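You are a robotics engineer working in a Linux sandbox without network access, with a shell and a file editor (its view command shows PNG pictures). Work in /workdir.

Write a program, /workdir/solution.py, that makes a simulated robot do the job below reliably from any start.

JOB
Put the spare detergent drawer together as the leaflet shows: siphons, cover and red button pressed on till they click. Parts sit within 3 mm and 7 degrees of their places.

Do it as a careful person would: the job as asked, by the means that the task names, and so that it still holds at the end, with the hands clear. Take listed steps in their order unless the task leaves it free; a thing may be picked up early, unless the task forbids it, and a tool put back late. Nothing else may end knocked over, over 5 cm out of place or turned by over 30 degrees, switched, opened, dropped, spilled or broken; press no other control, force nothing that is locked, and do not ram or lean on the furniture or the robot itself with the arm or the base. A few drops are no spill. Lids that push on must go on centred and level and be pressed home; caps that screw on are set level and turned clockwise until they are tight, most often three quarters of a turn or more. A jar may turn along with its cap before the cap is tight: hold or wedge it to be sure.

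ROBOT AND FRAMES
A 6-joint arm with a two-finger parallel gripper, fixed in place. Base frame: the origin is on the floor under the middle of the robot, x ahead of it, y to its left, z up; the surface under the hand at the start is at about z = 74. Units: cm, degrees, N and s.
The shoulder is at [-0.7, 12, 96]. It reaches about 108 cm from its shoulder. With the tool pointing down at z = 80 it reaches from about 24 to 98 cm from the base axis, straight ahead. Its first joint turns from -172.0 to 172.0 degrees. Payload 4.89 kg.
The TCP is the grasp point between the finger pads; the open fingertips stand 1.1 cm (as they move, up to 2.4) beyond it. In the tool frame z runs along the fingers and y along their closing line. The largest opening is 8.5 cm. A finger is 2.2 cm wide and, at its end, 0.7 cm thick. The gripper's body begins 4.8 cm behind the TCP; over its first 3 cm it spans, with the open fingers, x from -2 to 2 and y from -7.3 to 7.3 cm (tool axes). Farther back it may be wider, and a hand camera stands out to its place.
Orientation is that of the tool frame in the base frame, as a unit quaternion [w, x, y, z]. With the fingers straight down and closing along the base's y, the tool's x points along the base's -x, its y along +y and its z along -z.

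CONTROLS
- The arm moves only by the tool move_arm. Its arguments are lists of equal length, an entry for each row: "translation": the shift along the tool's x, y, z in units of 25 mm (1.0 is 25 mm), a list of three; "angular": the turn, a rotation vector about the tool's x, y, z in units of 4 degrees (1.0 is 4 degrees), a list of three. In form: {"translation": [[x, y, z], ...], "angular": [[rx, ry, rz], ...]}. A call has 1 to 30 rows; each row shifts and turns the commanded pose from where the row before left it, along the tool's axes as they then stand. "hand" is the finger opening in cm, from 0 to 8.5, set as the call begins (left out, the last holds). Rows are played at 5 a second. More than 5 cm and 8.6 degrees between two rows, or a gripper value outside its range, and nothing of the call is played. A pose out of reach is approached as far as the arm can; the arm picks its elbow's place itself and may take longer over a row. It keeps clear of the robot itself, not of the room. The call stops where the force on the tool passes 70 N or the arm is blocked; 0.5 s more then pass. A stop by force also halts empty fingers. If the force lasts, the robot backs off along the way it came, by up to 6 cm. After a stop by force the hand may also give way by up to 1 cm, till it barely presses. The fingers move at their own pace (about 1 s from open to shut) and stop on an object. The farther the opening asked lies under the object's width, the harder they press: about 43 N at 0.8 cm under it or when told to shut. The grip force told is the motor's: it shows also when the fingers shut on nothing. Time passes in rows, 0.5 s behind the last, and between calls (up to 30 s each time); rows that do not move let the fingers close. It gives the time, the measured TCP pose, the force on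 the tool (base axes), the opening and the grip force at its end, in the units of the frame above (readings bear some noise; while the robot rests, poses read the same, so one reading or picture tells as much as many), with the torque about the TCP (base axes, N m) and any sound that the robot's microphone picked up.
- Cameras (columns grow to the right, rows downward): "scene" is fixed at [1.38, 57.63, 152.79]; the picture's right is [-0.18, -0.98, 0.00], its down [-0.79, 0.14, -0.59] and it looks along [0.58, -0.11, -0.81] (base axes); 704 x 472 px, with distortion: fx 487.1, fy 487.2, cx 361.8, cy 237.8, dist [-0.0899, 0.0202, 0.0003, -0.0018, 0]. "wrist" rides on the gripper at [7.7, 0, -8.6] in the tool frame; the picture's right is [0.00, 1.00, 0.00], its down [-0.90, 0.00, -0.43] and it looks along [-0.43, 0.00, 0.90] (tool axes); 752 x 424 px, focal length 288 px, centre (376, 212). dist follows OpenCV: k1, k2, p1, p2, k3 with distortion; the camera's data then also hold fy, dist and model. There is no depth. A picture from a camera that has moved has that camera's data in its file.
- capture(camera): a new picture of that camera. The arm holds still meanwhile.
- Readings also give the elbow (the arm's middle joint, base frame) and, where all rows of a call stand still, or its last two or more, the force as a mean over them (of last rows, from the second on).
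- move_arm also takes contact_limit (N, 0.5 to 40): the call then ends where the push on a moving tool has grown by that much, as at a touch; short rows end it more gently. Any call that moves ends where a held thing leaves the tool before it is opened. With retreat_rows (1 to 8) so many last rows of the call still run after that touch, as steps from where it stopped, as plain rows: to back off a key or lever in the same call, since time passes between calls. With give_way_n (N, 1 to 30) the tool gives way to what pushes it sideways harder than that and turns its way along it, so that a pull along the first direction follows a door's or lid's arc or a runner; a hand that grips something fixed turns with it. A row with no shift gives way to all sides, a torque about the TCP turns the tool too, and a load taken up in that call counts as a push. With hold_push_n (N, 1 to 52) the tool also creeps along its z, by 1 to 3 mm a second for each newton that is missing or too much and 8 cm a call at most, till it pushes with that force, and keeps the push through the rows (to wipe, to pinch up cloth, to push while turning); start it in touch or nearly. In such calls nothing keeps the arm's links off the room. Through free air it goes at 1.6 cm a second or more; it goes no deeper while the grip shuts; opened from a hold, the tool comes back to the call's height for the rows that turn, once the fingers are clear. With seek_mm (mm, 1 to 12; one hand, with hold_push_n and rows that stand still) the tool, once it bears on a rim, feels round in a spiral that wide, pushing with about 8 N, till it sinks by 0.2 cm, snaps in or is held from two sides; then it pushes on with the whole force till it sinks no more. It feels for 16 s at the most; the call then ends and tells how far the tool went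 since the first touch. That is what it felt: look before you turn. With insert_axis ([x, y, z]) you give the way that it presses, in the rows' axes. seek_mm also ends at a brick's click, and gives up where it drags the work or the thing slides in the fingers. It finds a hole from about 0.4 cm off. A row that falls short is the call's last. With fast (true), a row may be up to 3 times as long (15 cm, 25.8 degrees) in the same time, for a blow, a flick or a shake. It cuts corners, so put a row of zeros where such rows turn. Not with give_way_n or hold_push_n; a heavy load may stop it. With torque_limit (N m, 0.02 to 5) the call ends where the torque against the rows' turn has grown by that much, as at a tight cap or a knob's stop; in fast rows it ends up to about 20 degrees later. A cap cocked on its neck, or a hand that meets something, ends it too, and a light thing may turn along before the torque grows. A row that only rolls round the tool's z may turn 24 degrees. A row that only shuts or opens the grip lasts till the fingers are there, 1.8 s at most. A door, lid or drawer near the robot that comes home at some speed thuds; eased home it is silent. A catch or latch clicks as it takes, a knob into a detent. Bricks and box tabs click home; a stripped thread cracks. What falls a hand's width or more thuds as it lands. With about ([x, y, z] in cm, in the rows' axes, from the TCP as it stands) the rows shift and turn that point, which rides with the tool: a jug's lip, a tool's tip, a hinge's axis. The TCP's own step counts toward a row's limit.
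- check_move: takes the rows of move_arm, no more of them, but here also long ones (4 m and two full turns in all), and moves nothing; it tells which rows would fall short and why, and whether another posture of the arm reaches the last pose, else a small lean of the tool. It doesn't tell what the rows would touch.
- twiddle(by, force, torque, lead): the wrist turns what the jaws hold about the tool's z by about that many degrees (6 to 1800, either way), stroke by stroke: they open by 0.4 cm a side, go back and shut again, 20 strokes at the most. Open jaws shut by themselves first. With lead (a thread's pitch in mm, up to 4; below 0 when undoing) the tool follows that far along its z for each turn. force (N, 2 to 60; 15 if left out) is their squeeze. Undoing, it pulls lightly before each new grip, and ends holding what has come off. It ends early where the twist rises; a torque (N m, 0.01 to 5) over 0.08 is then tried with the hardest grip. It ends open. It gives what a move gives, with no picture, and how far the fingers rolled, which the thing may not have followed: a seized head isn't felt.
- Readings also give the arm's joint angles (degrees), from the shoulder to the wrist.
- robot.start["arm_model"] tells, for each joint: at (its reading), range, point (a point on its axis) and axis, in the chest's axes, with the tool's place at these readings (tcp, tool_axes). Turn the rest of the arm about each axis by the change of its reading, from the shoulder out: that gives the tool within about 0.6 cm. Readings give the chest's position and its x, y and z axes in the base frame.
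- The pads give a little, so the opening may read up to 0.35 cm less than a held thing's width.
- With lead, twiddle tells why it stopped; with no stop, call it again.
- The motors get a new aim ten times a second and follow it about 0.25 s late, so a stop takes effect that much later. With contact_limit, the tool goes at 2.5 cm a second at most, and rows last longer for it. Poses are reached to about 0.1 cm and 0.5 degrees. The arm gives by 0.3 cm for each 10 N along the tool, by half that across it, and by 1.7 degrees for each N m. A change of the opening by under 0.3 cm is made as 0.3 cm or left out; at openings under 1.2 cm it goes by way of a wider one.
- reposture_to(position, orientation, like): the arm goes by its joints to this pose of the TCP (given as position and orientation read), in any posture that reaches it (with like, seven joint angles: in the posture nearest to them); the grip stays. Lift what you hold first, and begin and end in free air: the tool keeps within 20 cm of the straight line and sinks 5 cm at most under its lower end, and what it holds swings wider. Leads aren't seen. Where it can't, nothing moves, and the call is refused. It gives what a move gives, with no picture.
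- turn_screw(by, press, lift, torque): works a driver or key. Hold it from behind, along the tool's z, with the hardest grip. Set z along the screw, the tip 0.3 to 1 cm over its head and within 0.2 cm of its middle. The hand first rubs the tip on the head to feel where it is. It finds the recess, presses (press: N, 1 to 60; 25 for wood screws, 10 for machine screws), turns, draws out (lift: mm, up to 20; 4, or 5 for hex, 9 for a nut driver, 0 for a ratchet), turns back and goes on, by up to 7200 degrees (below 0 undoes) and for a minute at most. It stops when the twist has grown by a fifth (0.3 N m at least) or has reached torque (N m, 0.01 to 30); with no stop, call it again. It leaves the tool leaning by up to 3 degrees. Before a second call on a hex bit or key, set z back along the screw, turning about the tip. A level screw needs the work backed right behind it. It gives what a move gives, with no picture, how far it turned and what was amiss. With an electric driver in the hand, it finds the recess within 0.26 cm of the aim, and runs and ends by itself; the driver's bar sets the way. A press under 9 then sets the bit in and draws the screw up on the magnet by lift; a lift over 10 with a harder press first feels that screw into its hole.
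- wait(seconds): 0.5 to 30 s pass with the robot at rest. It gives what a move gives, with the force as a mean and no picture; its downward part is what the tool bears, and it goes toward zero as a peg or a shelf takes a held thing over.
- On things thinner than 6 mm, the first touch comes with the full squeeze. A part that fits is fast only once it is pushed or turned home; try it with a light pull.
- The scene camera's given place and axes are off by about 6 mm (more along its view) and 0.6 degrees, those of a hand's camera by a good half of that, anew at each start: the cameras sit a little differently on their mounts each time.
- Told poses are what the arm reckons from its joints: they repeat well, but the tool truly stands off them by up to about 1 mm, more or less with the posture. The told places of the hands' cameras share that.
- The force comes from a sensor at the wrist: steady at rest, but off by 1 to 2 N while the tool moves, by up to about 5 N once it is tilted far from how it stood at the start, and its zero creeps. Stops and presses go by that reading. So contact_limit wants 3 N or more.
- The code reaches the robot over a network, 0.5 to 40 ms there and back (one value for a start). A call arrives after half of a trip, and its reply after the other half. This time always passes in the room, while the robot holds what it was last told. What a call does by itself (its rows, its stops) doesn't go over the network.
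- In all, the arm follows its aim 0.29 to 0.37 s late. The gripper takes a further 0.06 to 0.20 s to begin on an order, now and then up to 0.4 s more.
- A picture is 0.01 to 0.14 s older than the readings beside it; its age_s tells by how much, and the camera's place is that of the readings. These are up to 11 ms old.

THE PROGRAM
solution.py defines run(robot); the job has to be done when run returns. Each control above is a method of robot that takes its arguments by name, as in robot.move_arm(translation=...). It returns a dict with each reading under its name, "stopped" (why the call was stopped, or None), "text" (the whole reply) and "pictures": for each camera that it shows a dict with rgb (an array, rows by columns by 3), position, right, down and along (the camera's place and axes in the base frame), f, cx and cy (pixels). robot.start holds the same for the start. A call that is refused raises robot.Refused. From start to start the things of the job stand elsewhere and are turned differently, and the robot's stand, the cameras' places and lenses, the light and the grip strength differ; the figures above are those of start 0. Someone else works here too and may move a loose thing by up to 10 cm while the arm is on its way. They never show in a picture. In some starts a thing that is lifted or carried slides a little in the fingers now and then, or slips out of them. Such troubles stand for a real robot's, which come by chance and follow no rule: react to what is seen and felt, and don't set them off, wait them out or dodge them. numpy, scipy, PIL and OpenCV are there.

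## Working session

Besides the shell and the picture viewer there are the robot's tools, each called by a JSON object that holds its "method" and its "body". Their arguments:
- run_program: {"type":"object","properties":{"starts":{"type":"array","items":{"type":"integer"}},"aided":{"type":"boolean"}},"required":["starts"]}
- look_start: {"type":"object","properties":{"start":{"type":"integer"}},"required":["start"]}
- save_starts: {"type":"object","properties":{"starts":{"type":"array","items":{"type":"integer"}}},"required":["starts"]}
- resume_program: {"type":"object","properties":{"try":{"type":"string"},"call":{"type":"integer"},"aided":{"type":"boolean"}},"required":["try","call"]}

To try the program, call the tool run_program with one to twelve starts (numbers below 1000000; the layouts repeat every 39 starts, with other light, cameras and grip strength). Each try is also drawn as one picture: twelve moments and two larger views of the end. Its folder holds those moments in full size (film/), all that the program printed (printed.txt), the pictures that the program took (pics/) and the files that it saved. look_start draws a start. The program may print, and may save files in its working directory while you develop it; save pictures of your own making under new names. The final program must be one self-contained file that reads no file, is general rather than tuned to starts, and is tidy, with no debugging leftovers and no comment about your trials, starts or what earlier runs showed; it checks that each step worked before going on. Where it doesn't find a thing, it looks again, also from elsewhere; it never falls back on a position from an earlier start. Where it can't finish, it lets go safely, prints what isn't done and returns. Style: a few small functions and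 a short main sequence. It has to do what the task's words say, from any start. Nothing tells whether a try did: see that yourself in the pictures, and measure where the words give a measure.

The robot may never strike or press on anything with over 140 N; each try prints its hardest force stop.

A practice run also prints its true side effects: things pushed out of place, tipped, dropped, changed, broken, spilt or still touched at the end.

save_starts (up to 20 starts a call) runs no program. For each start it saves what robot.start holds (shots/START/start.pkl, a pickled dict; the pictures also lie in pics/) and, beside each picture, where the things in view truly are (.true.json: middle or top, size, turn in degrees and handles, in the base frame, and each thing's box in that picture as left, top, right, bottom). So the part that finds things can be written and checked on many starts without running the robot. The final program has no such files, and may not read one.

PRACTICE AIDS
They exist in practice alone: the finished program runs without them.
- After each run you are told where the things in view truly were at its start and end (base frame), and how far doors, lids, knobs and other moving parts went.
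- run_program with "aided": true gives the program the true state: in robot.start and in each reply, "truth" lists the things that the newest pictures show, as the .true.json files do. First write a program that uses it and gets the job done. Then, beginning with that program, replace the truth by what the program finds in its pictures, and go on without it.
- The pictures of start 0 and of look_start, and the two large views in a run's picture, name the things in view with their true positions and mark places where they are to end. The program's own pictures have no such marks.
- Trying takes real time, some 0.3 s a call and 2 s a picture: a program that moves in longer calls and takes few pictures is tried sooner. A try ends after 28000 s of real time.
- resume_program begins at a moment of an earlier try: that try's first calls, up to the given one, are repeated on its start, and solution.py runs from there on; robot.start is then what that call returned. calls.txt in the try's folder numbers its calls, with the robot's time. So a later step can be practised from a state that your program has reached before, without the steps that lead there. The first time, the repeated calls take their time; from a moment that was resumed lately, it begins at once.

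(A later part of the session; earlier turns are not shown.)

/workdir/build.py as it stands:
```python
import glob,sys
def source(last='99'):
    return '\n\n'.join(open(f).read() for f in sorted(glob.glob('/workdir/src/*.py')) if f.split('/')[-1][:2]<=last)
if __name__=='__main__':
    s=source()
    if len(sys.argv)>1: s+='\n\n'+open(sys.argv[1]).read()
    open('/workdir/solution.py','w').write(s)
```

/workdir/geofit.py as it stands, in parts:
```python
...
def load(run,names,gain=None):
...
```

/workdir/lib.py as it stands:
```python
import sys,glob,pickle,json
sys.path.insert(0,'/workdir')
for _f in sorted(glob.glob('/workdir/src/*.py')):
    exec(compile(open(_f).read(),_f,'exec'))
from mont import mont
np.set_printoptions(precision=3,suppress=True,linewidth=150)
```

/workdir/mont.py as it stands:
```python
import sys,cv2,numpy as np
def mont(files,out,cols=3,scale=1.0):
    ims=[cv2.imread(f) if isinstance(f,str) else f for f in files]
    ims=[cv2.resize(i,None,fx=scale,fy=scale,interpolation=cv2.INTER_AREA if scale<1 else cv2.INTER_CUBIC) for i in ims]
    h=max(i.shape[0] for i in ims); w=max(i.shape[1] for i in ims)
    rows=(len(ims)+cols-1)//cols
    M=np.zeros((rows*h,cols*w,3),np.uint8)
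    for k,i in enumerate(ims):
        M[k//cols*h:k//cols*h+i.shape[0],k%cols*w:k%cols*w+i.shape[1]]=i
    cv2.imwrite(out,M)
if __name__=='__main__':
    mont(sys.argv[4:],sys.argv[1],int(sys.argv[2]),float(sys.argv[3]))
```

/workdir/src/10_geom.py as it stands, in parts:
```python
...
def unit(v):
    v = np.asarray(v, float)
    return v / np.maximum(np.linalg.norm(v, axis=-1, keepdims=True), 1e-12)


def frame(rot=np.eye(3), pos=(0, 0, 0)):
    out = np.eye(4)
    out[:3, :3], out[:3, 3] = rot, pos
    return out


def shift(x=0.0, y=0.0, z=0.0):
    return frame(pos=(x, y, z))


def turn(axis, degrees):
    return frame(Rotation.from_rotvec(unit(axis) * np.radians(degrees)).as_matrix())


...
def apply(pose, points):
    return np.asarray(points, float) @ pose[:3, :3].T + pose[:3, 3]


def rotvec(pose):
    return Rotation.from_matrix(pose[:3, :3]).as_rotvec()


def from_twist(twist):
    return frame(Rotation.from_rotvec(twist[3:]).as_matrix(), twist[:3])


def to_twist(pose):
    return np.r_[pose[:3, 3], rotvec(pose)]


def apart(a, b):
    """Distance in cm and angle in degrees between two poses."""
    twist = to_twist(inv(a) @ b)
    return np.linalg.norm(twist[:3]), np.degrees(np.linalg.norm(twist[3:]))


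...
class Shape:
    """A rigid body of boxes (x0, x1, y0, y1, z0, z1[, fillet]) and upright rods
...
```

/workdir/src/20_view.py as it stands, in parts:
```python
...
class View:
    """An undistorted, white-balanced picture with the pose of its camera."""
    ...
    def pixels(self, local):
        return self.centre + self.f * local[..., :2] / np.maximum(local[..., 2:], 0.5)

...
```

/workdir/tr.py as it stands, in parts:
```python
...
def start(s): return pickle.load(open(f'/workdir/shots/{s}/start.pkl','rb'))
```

View /workdir/tmp/a.png

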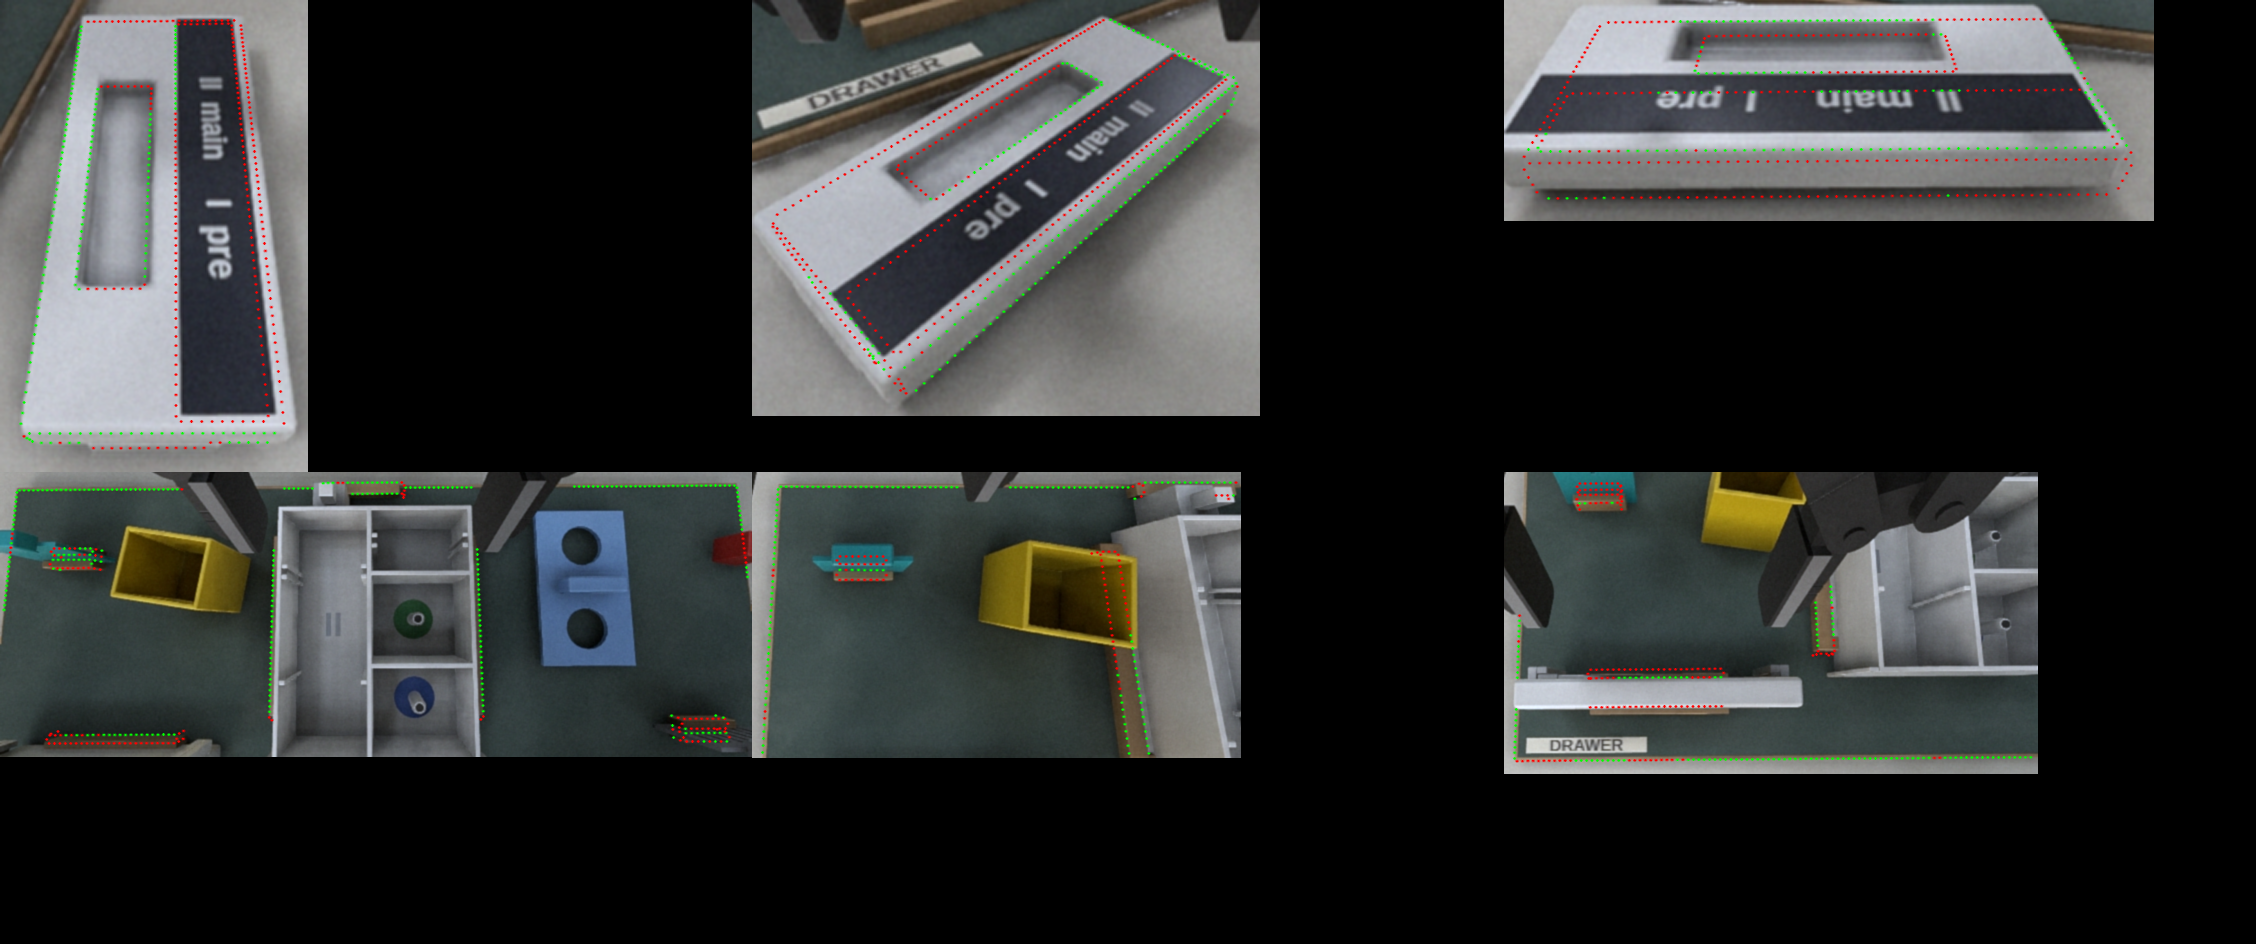

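```bash
cd /workdir; cat > src/30_arm.py <<'E'
# ---------------------------------------------------------------- arm

class Chain:
    """Forward and inverse kinematics from the arm model that the robot tells."""

    def __init__(self, start):
        model, chest = start["arm_model"], np.array(start["chest position"])
        self.rest, self.limits = np.array(model["at"], float), np.array(model["range"], float)
        self.points, self.axes = np.array(model["point"]) + chest, unit(model["axis"])
        self.crosses = [np.cross(np.eye(3), axis) for axis in self.axes]
        self.tool = frame(tool_pose(start)[:3, :3], np.array(model["tcp"]) + chest)

    def forward(self, joints):
        """The tool's pose, and a point and the axis of each joint."""
        rot, pos, points, axes = np.eye(3), np.zeros(3), [], []
        for point, axis, k, angle in zip(self.points, self.axes, self.crosses, np.radians(joints - self.rest)):
            points.append(rot @ point + pos)
            axes.append(rot @ axis)
            rot = rot @ (np.eye(3) + np.sin(angle) * k + (1 - np.cos(angle)) * k @ k)
            pos = points[-1] - rot @ point
        return frame(rot, pos) @ self.tool, np.array(points), np.array(axes)

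    def seed(self, pose):
        """The start's posture, swung towards the pose and with the wrist rolled to match it."""
        joints = self.rest.copy()
        goal, home = pose[:2, 3] - self.points[0, :2], self.tool[:2, 3] - self.points[0, :2]
        joints[0] += np.degrees(np.arctan2(home[0] * goal[1] - home[1] * goal[0], home @ goal))
        rest = inv(self.forward(joints)[0]) @ pose
        joints[6] += np.degrees(np.arctan2(rest[1, 0] - rest[0, 1], rest[0, 0] + rest[1, 1]))
        return joints

    def solve(self, pose):
        """Joint angles for a pose, or None if it is out of reach or too near a limit."""
        joints = self.seed(pose)
        for _ in range(25):
            tool, points, axes = self.forward(joints)
            error = np.r_[pose[:3, 3] - tool[:3, 3], 30 * rotvec(pose @ inv(tool))]
            if np.abs(error).max() < 1e-3:
                joints[6] = (joints[6] + 180) % 360 - 180
                room = np.minimum(joints - self.limits[:, 0], self.limits[:, 1] - joints)
                return joints if (room >= (5, 5, -1, 12, 5, 5, 6)).all() and 20 < joints[5] < 160 else None
            jacobian = np.c_[np.cross(axes, tool[:3, 3] - points), 30 * axes].T
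            step = np.linalg.solve(jacobian.T @ jacobian + 0.05 * np.eye(7), jacobian.T @ error)
            joints = joints + np.degrees(step) * min(1, 0.5 / max(np.abs(step).max(), 1e-9))
        return None


def tool_pose(reading):
    w, x, y, z = reading["orientation"]
    return frame(Rotation.from_quat([x, y, z, w]).as_matrix(), reading["position"])


def line(start, goal, step=3.0, swing=7.0):
    """Poses along the straight way to a goal, at most a step and a swing apart."""
    length, angle = apart(start, goal)
    count = max(1, int(np.ceil(max(length / step, angle / swing))))
    twist = to_twist(inv(start) @ goal)
    return [start @ from_twist(twist * k / count) for k in range(1, count + 1)]


def rows_along(start, poses):
    steps = np.array([to_twist(inv(a) @ b) for a, b in zip([start] + poses, poses)])
    return (steps[:, :3] / 2.5).tolist(), (np.degrees(steps[:, 3:]) / 4).tolist()
E
cat > main_x.py <<'E'
def run(robot):
    import pickle
    np.set_printoptions(precision=3,suppress=True,linewidth=150)
    ch=Chain(robot.start); st={'r':robot.start}
    MOUNT=frame(np.array([[0,1,0],[-0.9027,0,-0.4302],[-0.4302,0,0.9027]]).T,(7.68,0,-8.76))
    def err(goal,p): return to_twist(inv(goal)@p)*[1,1,1,57.3,57.3,57.3]
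    def play(poses,base=None,**kw):
        t,a=rows_along(tool_pose(st['r']) if base is None else base,poses)
        st['r']=r=robot.move_arm(translation=t,angular=a,**kw); return r
    def cam(name=None):
        p=robot.capture(camera='wrist')['pictures']['wrist']
        if name: pickle.dump((p,st['r']),open(name+'.pkl','wb'))
        return View(p).told@inv(MOUNT)
    def still(n=1,**kw):
        st['r']=robot.move_arm(translation=[[0,0,0]]*n,angular=[[0,0,0]]*n,**kw); return st['r']
    D=frame(np.diag([-1.,1,-1]))
    G=shift(50,30,90)@turn(Z,100)@D@turn(Y,20)
    play(line(tool_pose(robot.start),G,4,8))
    print('arrive',err(G,tool_pose(st['r'])),err(G,cam()))
    print('ik',ch.solve(G),st['r']['joint angles'])
    robot.wait(seconds=1); print('wait',err(G,cam()))
    for k in range(3):
        still(); print('still',err(G,tool_pose(st['r'])),err(G,cam()))
    for k in range(3):
        play([G],base=cam()); print('fix',err(G,tool_pose(st['r'])),err(G,cam()))
    for k in range(3):
        play([G@shift(.03,0,0)],base=G); print('step .03',err(G,cam()))
    G=shift(50,25,82)@turn(Z,45)@D
    play(line(tool_pose(st['r']),G,4,8)+[G]*2); print('arrive',err(G,cam('g85')))
    for g in (6,4,2.5,1.2,0):
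        r=still(hand=g); print(g,r['finger_gap'],r['finger_force'],r['t'],err(G,cam(f'g{g}')))
    r=play(line(tool_pose(st['r']),shift(0,0,-7)@G,.5),contact_limit=4); print(r['text'])
    r=still(3); print(r['position'],r['ft_force'])
    r=still(3); print(r['position'],r['ft_force'])
    p=tool_pose(r); r=play([shift(0,0,-.5)@p]); print('push .5',r['position'],r['ft_force'])
    r=still(3); print(r['position'],r['ft_force'])
    r=still(3); print(r['position'],r['ft_force'])
    r=still(10,hold_push_n=30); print(r['text'])
    r=still(3); print(r['position'],r['ft_force'])
    p=tool_pose(r); r=play([shift(0,0,.3)@p]); print('up .3',r['position'],r['ft_force'])
    p=tool_pose(r); r=play([shift(0,0,2)@p]); print('up 2',r['position'],r['ft_force'])
    r=still(hand=8.5)
    r=play(line(tool_pose(st['r']),shift(0,0,-8)@G,.1)[:30],contact_limit=4); print(r['position'],r['ft_force'],r['stopped'])
    r=play(line(tool_pose(st['r']),shift(0,0,-8)@G,.1)[:30],contact_limit=4); print(r['position'],r['ft_force'],r['stopped'])
E
python3 build.py main_x.py
```

```text
(no output)
```

{"method": "run_program", "body": {"starts": [4]}}

```text
start 4: the program ran to its end; ended at 46 s after 50 calls; force stops 0; side effects: none; picture: runs/006_start4/film.png
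truly, at the start (base frame, cm): teal liquid gate middle [49.6, 71.5, 78.0], turned -45.0 degrees; grey powder grille middle [75.0, 26.9, 78.0], turned -45.0 degrees; yellow gel insert middle [54.9, 60.9, 78.0], turned -19.0 degrees; drawer front panel middle [32.1, 52.1, 75.2], turned -38.0 degrees; blue siphon middle [51.8, 55.4, 76.0], turned -130.0 degrees; green siphon middle [67.2, 29.1, 76.0], turned 122.0 degrees; pale blue siphon cover middle [75.9, 39.0, 76.3], turned -154.0 degrees; red release button middle [68.4, 34.8, 76.3], turned -171.0 degrees
truly, at the end (base frame, cm): teal liquid gate middle [49.6, 71.5, 78.0], turned -45.0 degrees; grey powder grille middle [75.0, 26.9, 78.0], turned -45.0 degrees; yellow gel insert middle [54.9, 60.9, 78.0], turned -19.0 degrees; drawer front panel middle [32.1, 52.1, 75.2], turned -38.0 degrees; blue siphon middle [51.8, 55.4, 76.0], turned -130.0 degrees; green siphon middle [67.2, 29.1, 76.0], turned 122.0 degrees; pale blue siphon cover middle [75.9, 39.0, 76.3], turned -154.0 degrees; red release button middle [68.4, 34.8, 76.3], turned -171.0 degrees; drawer work board middle [61.9, 49.1, 75.1], turned -45.0 degrees; detergent drawer tub middle [63.6, 50.9, 77.4], turned -45.0 degrees
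 [-0.059  0.009  0.069 -0.11   0.087  0.093]
fix [-0.091 -0.008 -0.044  0.131 -0.048 -0.44 ] [-0.02   0.008 -0.045  0.039  0.087 -0.374]
fix [ 0.043 -0.064  0.005  0.086 -0.545  0.058] [ 0.132 -0.059 -0.005  0.035 -0.372  0.148]
step .03 [ 0.129 -0.051 -0.006  0.041 -0.378  0.149]
step .03 [ 0.129 -0.051 -0.006  0.042 -0.378  0.147]
step .03 [ 0.129 -0.051 -0.006  0.042 -0.378  0.147]
arrive [ 0.102 -0.057 -0.023  0.404 -0.022  0.119]
6 6.05 0.0 17.1 [ 0.096 -0.049 -0.023  0.407 -0.018  0.109]
4 4.05 0.0 18.2 [ 0.096 -0.049 -0.023  0.407 -0.018  0.109]
2.5 2.53 0.1 19.3 [ 0.096 -0.048 -0.023  0.407 -0.018  0.107]
1.2 1.23 0.0 20.6 [ 0.096 -0.049 -0.023  0.407 -0.018  0.109]
0 0.0 25.2 21.9 [ 0.096 -0.049 -0.023  0.407 -0.018  0.109]
t: 25.3
position: [50.04, 24.9, 76.39]
orientation: [-0.002, -0.382, 0.924, -0.001]
ft_force: [0.0, -0.2, 0.9]
wrist_torque: [0.02, 0.05, 0.0]
finger_gap: 0.0
finger_force: 25.4
joint angles: [14.2, 26.0, 0.0, 122.9, 148.7, 90.1, -30.8]
elbow: [23.9, 5.2, 134.19]
joints allow a turn about the tool's z of: [200.0, -140.0]
chest position: [0.0, 0.01, 95.98]
chest axes: [[1.0, 0.0, 0.0], [0.0, 1.0, 0.0], [0.0, 0.0, 1.0]]
stopped in row 14: the force on the tool changed by as much as was asked; the commanded pose now lies on the row's line, as far along as the tool got
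[50.04, 24.9, 76.39] [0.5, -0.1, -0.1]
[50.04, 24.9, 76.39] [0.5, -0.3, -0.2]
push .5 [50.04, 24.89, 76.39] [-2.9, -1.2, 12.9]
[50.04, 24.89, 76.39] [-2.7, -1.3, 12.9]
[50.04, 24.89, 76.39] [-2.7, -1.2, 13.0]
t: 33.9
position: [50.04, 24.89, 76.38]
orientation: [0.0, -0.382, 0.924, 0.0]
ft_force: [-6.6, -2.4, 28.8]
mean force: [-6.35, -2.19, 28.32]
wrist_torque: [0.03, 0.19, 0.0]
finger_gap: 0.0
finger_force: 25.5
joint angles: [14.2, 26.1, 0.0, 122.9, 149.0, 90.0, -30.8]
elbow: [23.98, 5.31, 134.2]
joints allow a turn about the tool's z of: [200.0, -140.0]
chest position: [-0.05, -0.01, 95.98]
chest axes: [[1.0, 0.0, 0.0006], [0.0, 1.0, 0.0003], [-0.0006, -0.0003, 1.0]]
[50.04, 24.89, 76.38] [-6.5, -2.4, 28.9]
up .3 [50.04, 24.89, 76.39] [-4.8, -1.7, 21.0]
up 2 [50.05, 24.9, 77.54] [0.5, -0.3, -0.4]
[50.04, 24.9, 75.07] [0.5, 0.1, 0.1] stopped in row 27: the force on the tool changed by as much as was asked; the commanded pose now lies on the row's line, as far along as the tool got
[50.03, 24.9, 75.07] [0.1, 0.2, 0.3] stopped in row 4: the force on the tool changed by as much as was asked; the commanded pose now lies on the row's line, as far along as the tool got
```

```bash
cd /workdir; head -12 runs/006_start4/printed.txt
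```

```text
arrive [ 0.034 -0.046 -0.009 -0.112 -0.054  0.009] [ 0.125  0.019  0.014 -0.186  0.029  0.017]
ik [ 28.304  18.48    0.    106.376 118.324 108.941 -70.603] [28.2, 18.5, 0.0, 106.3, 118.2, 108.9, -70.6]
wait [ 0.082  0.048 -0.008 -0.118  0.093  0.103]
still [-0.004 -0.012 -0.012 -0.055  0.019  0.108] [ 0.082  0.048 -0.008 -0.121  0.092  0.102]
still [-0.004 -0.012 -0.012 -0.055  0.019  0.108] [ 0.082  0.048 -0.008 -0.121  0.092  0.102]
still [-0.004 -0.012 -0.012 -0.055  0.019  0.108] [ 0.082  0.048 -0.008 -0.118  0.093  0.103]
fix [-0.122 -0.027  0.051 -0.055  0.019  0.108] [-0.059  0.009  0.069 -0.11   0.087  0.093]
fix [-0.091 -0.008 -0.044  0.131 -0.048 -0.44 ] [-0.02   0.008 -0.045  0.039  0.087 -0.374]
fix [ 0.043 -0.064  0.005  0.086 -0.545  0.058] [ 0.132 -0.059 -0.005  0.035 -0.372  0.148]
step .03 [ 0.129 -0.051 -0.006  0.041 -0.378  0.149]
step .03 [ 0.129 -0.051 -0.006  0.042 -0.378  0.147]
step .03 [ 0.129 -0.051 -0.006  0.042 -0.378  0.147]
```

```bash
cd /workdir; cat > main_x.py <<'E'
def run(robot):
    f=open('log.txt','w')
    np.set_printoptions(precision=2,suppress=True,linewidth=150,floatmode='fixed')
    D=frame(np.diag([-1.,1,-1]))
    st={'c':tool_pose(robot.start)}
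    G=shift(55,35,90)@turn(Z,45)@D
    def err(goal,p): return to_twist(inv(goal)@p)*[1,1,1,57.3,57.3,57.3]
    def play(tag,poses,**kw):
        t,a=rows_along(st['c'],poses); st['c']=poses[-1]
        r=robot.move_arm(translation=t,angular=a,**kw)
        print(tag,err(G,st['c']),err(st['c'],tool_pose(r)),file=f)
    play('arr',line(st['c'],G,4,8)+[G]*3)
    for k in list(range(1,10))+list(range(8,-1,-1)): play('x',[G@shift(.03*k,0,0)])
    for k in list(range(1,9))+[6,4,2,0]: play('rz',[G@turn(Z,.12*k)])
    for k in range(3):
        play('dn',[G@shift(0,0,.5)]); play('up',[G])
    for k in range(3):
        play('wig',[G@shift(.5,.5,0)@turn([1,1,1],2),G])
    for k in range(3):
        play('wig2',[G@shift(.5,.5,0)@turn([1,1,1],2)]*3+[G]*4)
    for k in range(3):
        play('far',[G@shift(0,0,-3)]*2+[G]*2)
    for k in range(2):
        play('fars',[G@shift(0,0,-3)]*2+line(G@shift(0,0,-3),G,.2))
    f.close()
E
python3 build.py main_x.py
```

```text
(no output)
```

{"method": "run_program", "body": {"starts": [4]}}

```text
start 4: the program ran to its end; ended at 57 s after 48 calls; force stops 0; side effects: none; picture: runs/007_start4/film.png
truly, at the start (base frame, cm): teal liquid gate middle [49.6, 71.5, 78.0], turned -45.0 degrees; grey powder grille middle [75.0, 26.9, 78.0], turned -45.0 degrees; yellow gel insert middle [54.9, 60.9, 78.0], turned -19.0 degrees; drawer front panel middle [32.1, 52.1, 75.2], turned -38.0 degrees; blue siphon middle [51.8, 55.4, 76.0], turned -130.0 degrees; green siphon middle [67.2, 29.1, 76.0], turned 122.0 degrees; pale blue siphon cover middle [75.9, 39.0, 76.3], turned -154.0 degrees; red release button middle [68.4, 34.8, 76.3], turned -171.0 degrees
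truly, at the end (base frame, cm): teal liquid gate middle [49.6, 71.5, 78.0], turned -45.0 degrees; grey powder grille middle [75.0, 26.9, 78.0], turned -45.0 degrees; yellow gel insert middle [54.9, 60.9, 78.0], turned -19.0 degrees; drawer front panel middle [32.1, 52.1, 75.2], turned -38.0 degrees; blue siphon middle [51.8, 55.4, 76.0], turned -130.0 degrees; green siphon middle [67.2, 29.1, 76.0], turned 122.0 degrees; pale blue siphon cover middle [75.9, 39.0, 76.3], turned -154.0 degrees; red release button middle [68.4, 34.8, 76.3], turned -171.0 degrees; drawer work board middle [61.9, 49.1, 75.1], turned -45.0 degrees; detergent drawer tub middle [63.6, 50.9, 77.4], turned -45.0 degrees; drawer leaflet middle [77.5, 73.7, 87.3], turned -43.0 degrees
```

```bash
cd /workdir; cat runs/007*/log.txt | sed 's/  */ /g; s/-0.00/0/g; s/0.00/0/g'
```

```text
arr [0 0 0 0 0 0] [ 0.01 -0.04 0.02 0.04 -0.11 -0.13]
x [ 0.03 0 0 0 0 0] [-0.02 -0.03 0.02 0.04 -0.11 -0.13]
x [0.06 0 0 0 0 0] [-0.05 -0.03 0.02 0.04 -0.11 -0.13]
x [ 0.09 0 0 0 0 0] [-0.08 -0.03 0.02 0.04 -0.11 -0.13]
x [0.12 0 0 0 0 0] [ 0.06 -0.01 0.03 0.04 -0.11 -0.13]
x [ 0.15 0 0 0 0 0] [ 0.02 -0.01 0.03 0.04 -0.11 -0.13]
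x [0.18 0 0 0 0 0] [0 -0.01 0.03 0.04 -0.11 -0.13]
x [ 0.21 0 0 0 0 0] [-0.03 -0.01 0.03 0.04 -0.11 -0.13]
x [ 0.24 0 0 0 0 0] [ 0.01 -0.06 0.02 0.04 -0.11 -0.13]
x [ 0.27 0 0 0 0 0] [-0.02 -0.06 0.02 0.04 -0.11 -0.13]
x [ 0.24 0 0 0 0 0] [ 0.01 -0.06 0.02 0.04 -0.11 -0.13]
x [ 0.21 0 0 0 0 0] [ 0.04 -0.06 0.02 0.04 -0.11 -0.13]
x [0.18 0 0 0 0 0] [-0.02 -0.01 0.01 0.04 -0.11 -0.13]
x [ 0.15 0 0 0 0 0] [ 0.01 -0.01 0.01 0.04 -0.11 -0.13]
x [0.12 0 0 0 0 0] [ 0.04 -0.01 0.01 0.04 -0.11 -0.13]
x [ 0.09 0 0 0 0 0] [ 0.07 -0.01 0.01 0.04 -0.11 -0.13]
x [0.06 0 0 0 0 0] [-0.03 -0.01 0.02 0.04 -0.11 -0.13]
x [ 0.03 0 0 0 0 0] [ 0.01 -0.02 0.02 0.04 -0.11 -0.13]
x [0 0 0 0 0 0] [ 0.04 -0.02 0.02 0.04 -0.11 -0.13]
rz [0 0 0 0 0 0.12] [ 0.04 -0.02 0.02 0.04 -0.11 -0.25]
rz [0 0 0 0 0 0.24] [ 0.04 -0.02 0.02 0.04 -0.11 -0.37]
rz [0 0 0 0 0 0.36] [ 0.04 -0.02 0.02 0.04 -0.11 0.08]
rz [0 0 0 0 0 0.48] [ 0.03 -0.03 0.02 0.04 -0.11 -0.04]
rz [0 0 0 0 0 0.60] [ 0.04 -0.02 0.02 0.04 -0.11 -0.16]
rz [0 0 0 0 0 0.72] [ 0.04 -0.02 0.02 0.04 -0.11 -0.28]
rz [0 0 0 0 0 0.84] [ 0.03 -0.03 0.02 0.04 -0.11 0.11]
rz [0 0 0 0 0 0.96] [ 0.03 -0.03 0.02 0.04 -0.11 -0.01]
rz [0 0 0 0 0 0.72] [ 0.03 -0.03 0.02 0.04 -0.11 0.23]
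rz [0 0 0 0 0 0.48] [ 0.03 -0.03 0.02 0.04 -0.11 -0.15]
rz [0 0 0 0 0 0.24] [ 0.03 -0.03 0.02 0.04 -0.11 0.09]
rz [0 0 0 0 0 0] [ 0.03 -0.03 0.02 0.04 -0.11 -0.13]
dn [0 0 0.50 0 0 0] [ 0.04 -0.01 0.03 0.04 -0.11 -0.13]
up [0 0 0 0 0 0] [ 0.05 -0.01 0.01 0.04 -0.11 -0.13]
dn [0 0 0.50 0 0 0] [ 0.03 -0.03 0.03 0.04 -0.11 -0.13]
up [0 0 0 0 0 0] [ 0.03 -0.01 0.04 0.04 -0.11 -0.13]
dn [0 0 0.50 0 0 0] [ 0.01 -0.03 -0.03 0.04 -0.11 -0.13]
up [0 0 0 0 0 0] [ 0.03 -0.01 0 0.04 -0.11 -0.13]
wig [0 0 0 0 0 0] [ 0.01 0.02 -0.01 0.11 0.04 0.23]
wig [0 0 0 0 0 0] [ 0.01 -0.05 0 0.17 0.19 0.08]
wig [0 0 0 0 0 0] [ 0 0 0 0.04 -0.11 -0.03]
wig2 [0 0 0 0 0 0] [ 0 -0.01 0.02 0.04 -0.11 -0.03]
wig2 [0 0 0 0 0 0] [ 0.03 0 0.01 0.15 -0.06 -0.03]
wig2 [0 0 0 0 0 0] [ 0.02 0.01 0.01 0.15 -0.06 -0.03]
far [0 0 0 0 0 0] [ 0.04 0.01 0.01 0.15 -0.06 -0.03]
far [0 0 0 0 0 0] [ 0.02 -0.02 0.05 0.15 -0.06 -0.03]
far [0 0 0 0 0 0] [ 0.04 -0.01 0.02 0.15 -0.06 -0.03]
fars [0 0 0 0 0 0] [ 0.01 0.02 0 0.15 -0.06 -0.03]
fars [0 0 0 0 0 0] [ 0.01 0.01 0.03 0.15 -0.06 -0.03]
```

```bash
cd /workdir; cat > src/15_models.py <<'E'
# ---------------------------------------------------------------- models (cm)
# The tub's frame: x to its right, y to its back, z up from the board.

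def mirrored(*boxes):
    """Each box together with its mirror image across x = 0."""
    return [b for box in boxes for b in (box, (-box[1], -box[0]) + box[2:])]


def open_box(half_x, half_y, height, wall, fillet=0.0):
    return mirrored((half_x - wall, half_x, -half_y, half_y, 0, height, fillet)) + [
        (-half_x, half_x, -half_y, wall - half_y, 0, height, fillet),
        (-half_x, half_x, half_y - wall, half_y, 0, height, fillet),
        (-half_x, half_x, -half_y, half_y, 0, 0.25)]


TABLE_Z = 74.0
BOARD_THICKNESS = 1.1
RIM = 4.6
PIPES = {"green siphon": (3.035, 0.81), "blue siphon": (3.035, -5.31)}
TUB_WALLS = open_box(6.62, 8.53, RIM, 0.29) + [
    (-7.22, 7.22, -8.53, -8.24, 0, RIM), (-0.54, -0.245, -8.53, 8.53, 0, RIM),
    (-0.3, 6.4, 3.71, 4.01, 0, RIM), (-0.3, 6.4, -2.41, -2.11, 0, RIM),
    (-4.61, -2.21, 8.5, 11.02, 0, 2.99), (-3.89, -2.925, 9.35, 10.32, 2.99, 4.39)]
TUB_RIBS = [xs + ys + (0, RIM - 0.01) for xs in ((-6.4, -5.94), (-0.925, -0.5))
            for ys in ((4.215, 4.505), (3.52, 3.81), (-3.46, -3.17))]
TUB_RIBS += [xs + ys + (0, RIM - 0.01) for xs in ((-0.3, 0.15), (5.94, 6.4))
             for ys in ((6.32, 6.615), (5.63, 5.925))]
TUB = Shape(TUB_WALLS + TUB_RIBS, [xy + (0.5, 0.25, 3.1) for xy in PIPES.values()], step=0.35)
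BOARD = Shape([(-31, 31, -14.75, 12.25, -BOARD_THICKNESS, 0)], step=5)
RACKS = Shape([(-25.2, -15.2, -8.5, -7.9, 0, 1.2), (-25.2, -15.2, -11.1, -10.5, 0, 1.2),
               (-26.1, -22.9, 5.05, 5.67, 0, 1.1), (-26.1, -22.9, 6.05, 6.65, 0, 1.1),
               (23.4, 26.6, -8.5, -7.9, 0, 1.1), (23.4, 26.6, -7.5, -6.9, 0, 1.1),
               (-4.5, 2.5, 11.1, 12, 0, 1.2)] + mirrored((6.6, 8.2, -7, 7, 0, 1.2)), step=5)
TABLE = Shape([(-200, 200, -200, 200, -20, -BOARD_THICKNESS)], step=100)

SIPHON = Shape(rods=[(0, 0, 0.81, 0, 2.39), (0, 0, 1.01, 2.39, 3.88)], step=0.12)
TAB = (-1.6, 1.6, -0.61, 0.61, 4.6, 5.9, 0.15)
GRILLE = Shape([(-3.2, 3.2, -0.15, 0.15, 0, 4.6), TAB], step=0.2)
GATE = Shape([(-2.81, 2.81, -0.13, 0.13, 0, 4.6), TAB], step=0.2)
COVER = Shape([(-3.56, 3.56, -6.17, 6.17, 0.78, 1.0), (-2.19, 2.19, -0.6, 0.6, 1.0, 2.48, 0.12),
               (-3.2, 3.2, -5.9, 5.9, 0, 0.78)], bores=[(0, y, 1.55, 1.0) for y in (-3.3, 3.3)])
BUTTON = Shape([(-1, 1, -1, 1, 0, 2.4, 0.08)], step=0.1)
PANEL = Shape([(-7.8, 7.8, -1.5, 0, 0, 6.6, 0.15), (-6.3, -1.0, 0, 0.37, 4.55, 4.87)]
              + mirrored((7.3, 7.8, 0, 0.9, 1.4, 4.8), (6.7, 7.3, 0.5, 0.9, 1.4, 4.8)),
              patches=[(-4, 4, -1.5, -1.5, 1.0, 3.0, -Y), (-7.6, 7.6, -1.5, -1.5, 3.8, 6.2, -Y)])
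INSERT = Shape(open_box(2.8, 2.3, 5.78, 0.28), step=0.2)

# The hand, in the tool's frame.
WIDE_OPEN = 8.5
CAMERA_MOUNT = frame(np.array([[0, -0.9027, -0.4302], [1, 0, 0], [0, -0.4302, 0.9027]]), (7.7, 0, -8.7))
DOWN = frame(np.diag([-1.0, 1, -1]))


def fingertip(gap):
    """How far the fingertips stand beyond the TCP at an opening."""
    return np.sqrt(5.75 ** 2 - (gap / 2 - 0.57) ** 2) - 3.33


def finger_boxes(gap):
    inner, tip = gap / 2, fingertip(gap)
    boxes = [(-1.1, 1.1, inner, inner + 0.75, tip - 1.0, tip),
             (-1.1, 1.1, inner, inner + 1.1, tip - 2.2, tip - 1.0),
             (-1.1, 1.1, inner, inner + 1.5, tip - 3.8, tip - 2.2),
             (-1.5, 1.5, inner + 0.1, inner + 3.1, tip - 5.8, tip - 3.8),
             (-2.0, 2.0, 0.6 * inner, max(inner + 3.1, 6.4), -9.0, tip - 5.8)]
    return boxes + [b[:2] + (-b[3], -b[2]) + b[4:] for b in boxes]


def corners(box, grow=0.0):
    return np.array(list(itertools.product(*(np.reshape(box[:6], (3, 2)) + (-grow, grow)))))
E
cat > t4.py <<'E'
from lib import *
out=[]
for g,n in ((8.5,'85'),(4,'4'),(1.2,'1.2')):
    p,r=pickle.load(open(f'runs/006_start4/g{n}.pkl','rb'))
    m=from_twist(np.r_[-0.184,-0.118,0.023,np.radians([0.21,-0.093,0.313])])
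    v=View(p,None,m); C=inv(v.pose)@tool_pose(r)
    im=np.clip(v.rgb[...,::-1]**.6*255,0,255).astype(np.uint8).copy()
    for b in finger_boxes(g):
        cv2.polylines(im,[cv2.convexHull(np.round(v.pixels(apply(C,corners(b)))).astype(np.int32))],True,(0,255,0),1)
    out.append(im[200:,100:652])
mont(out,'tmp/a.png',3,1.2)
E
python3 t4.py
```

```text
(no output)
```

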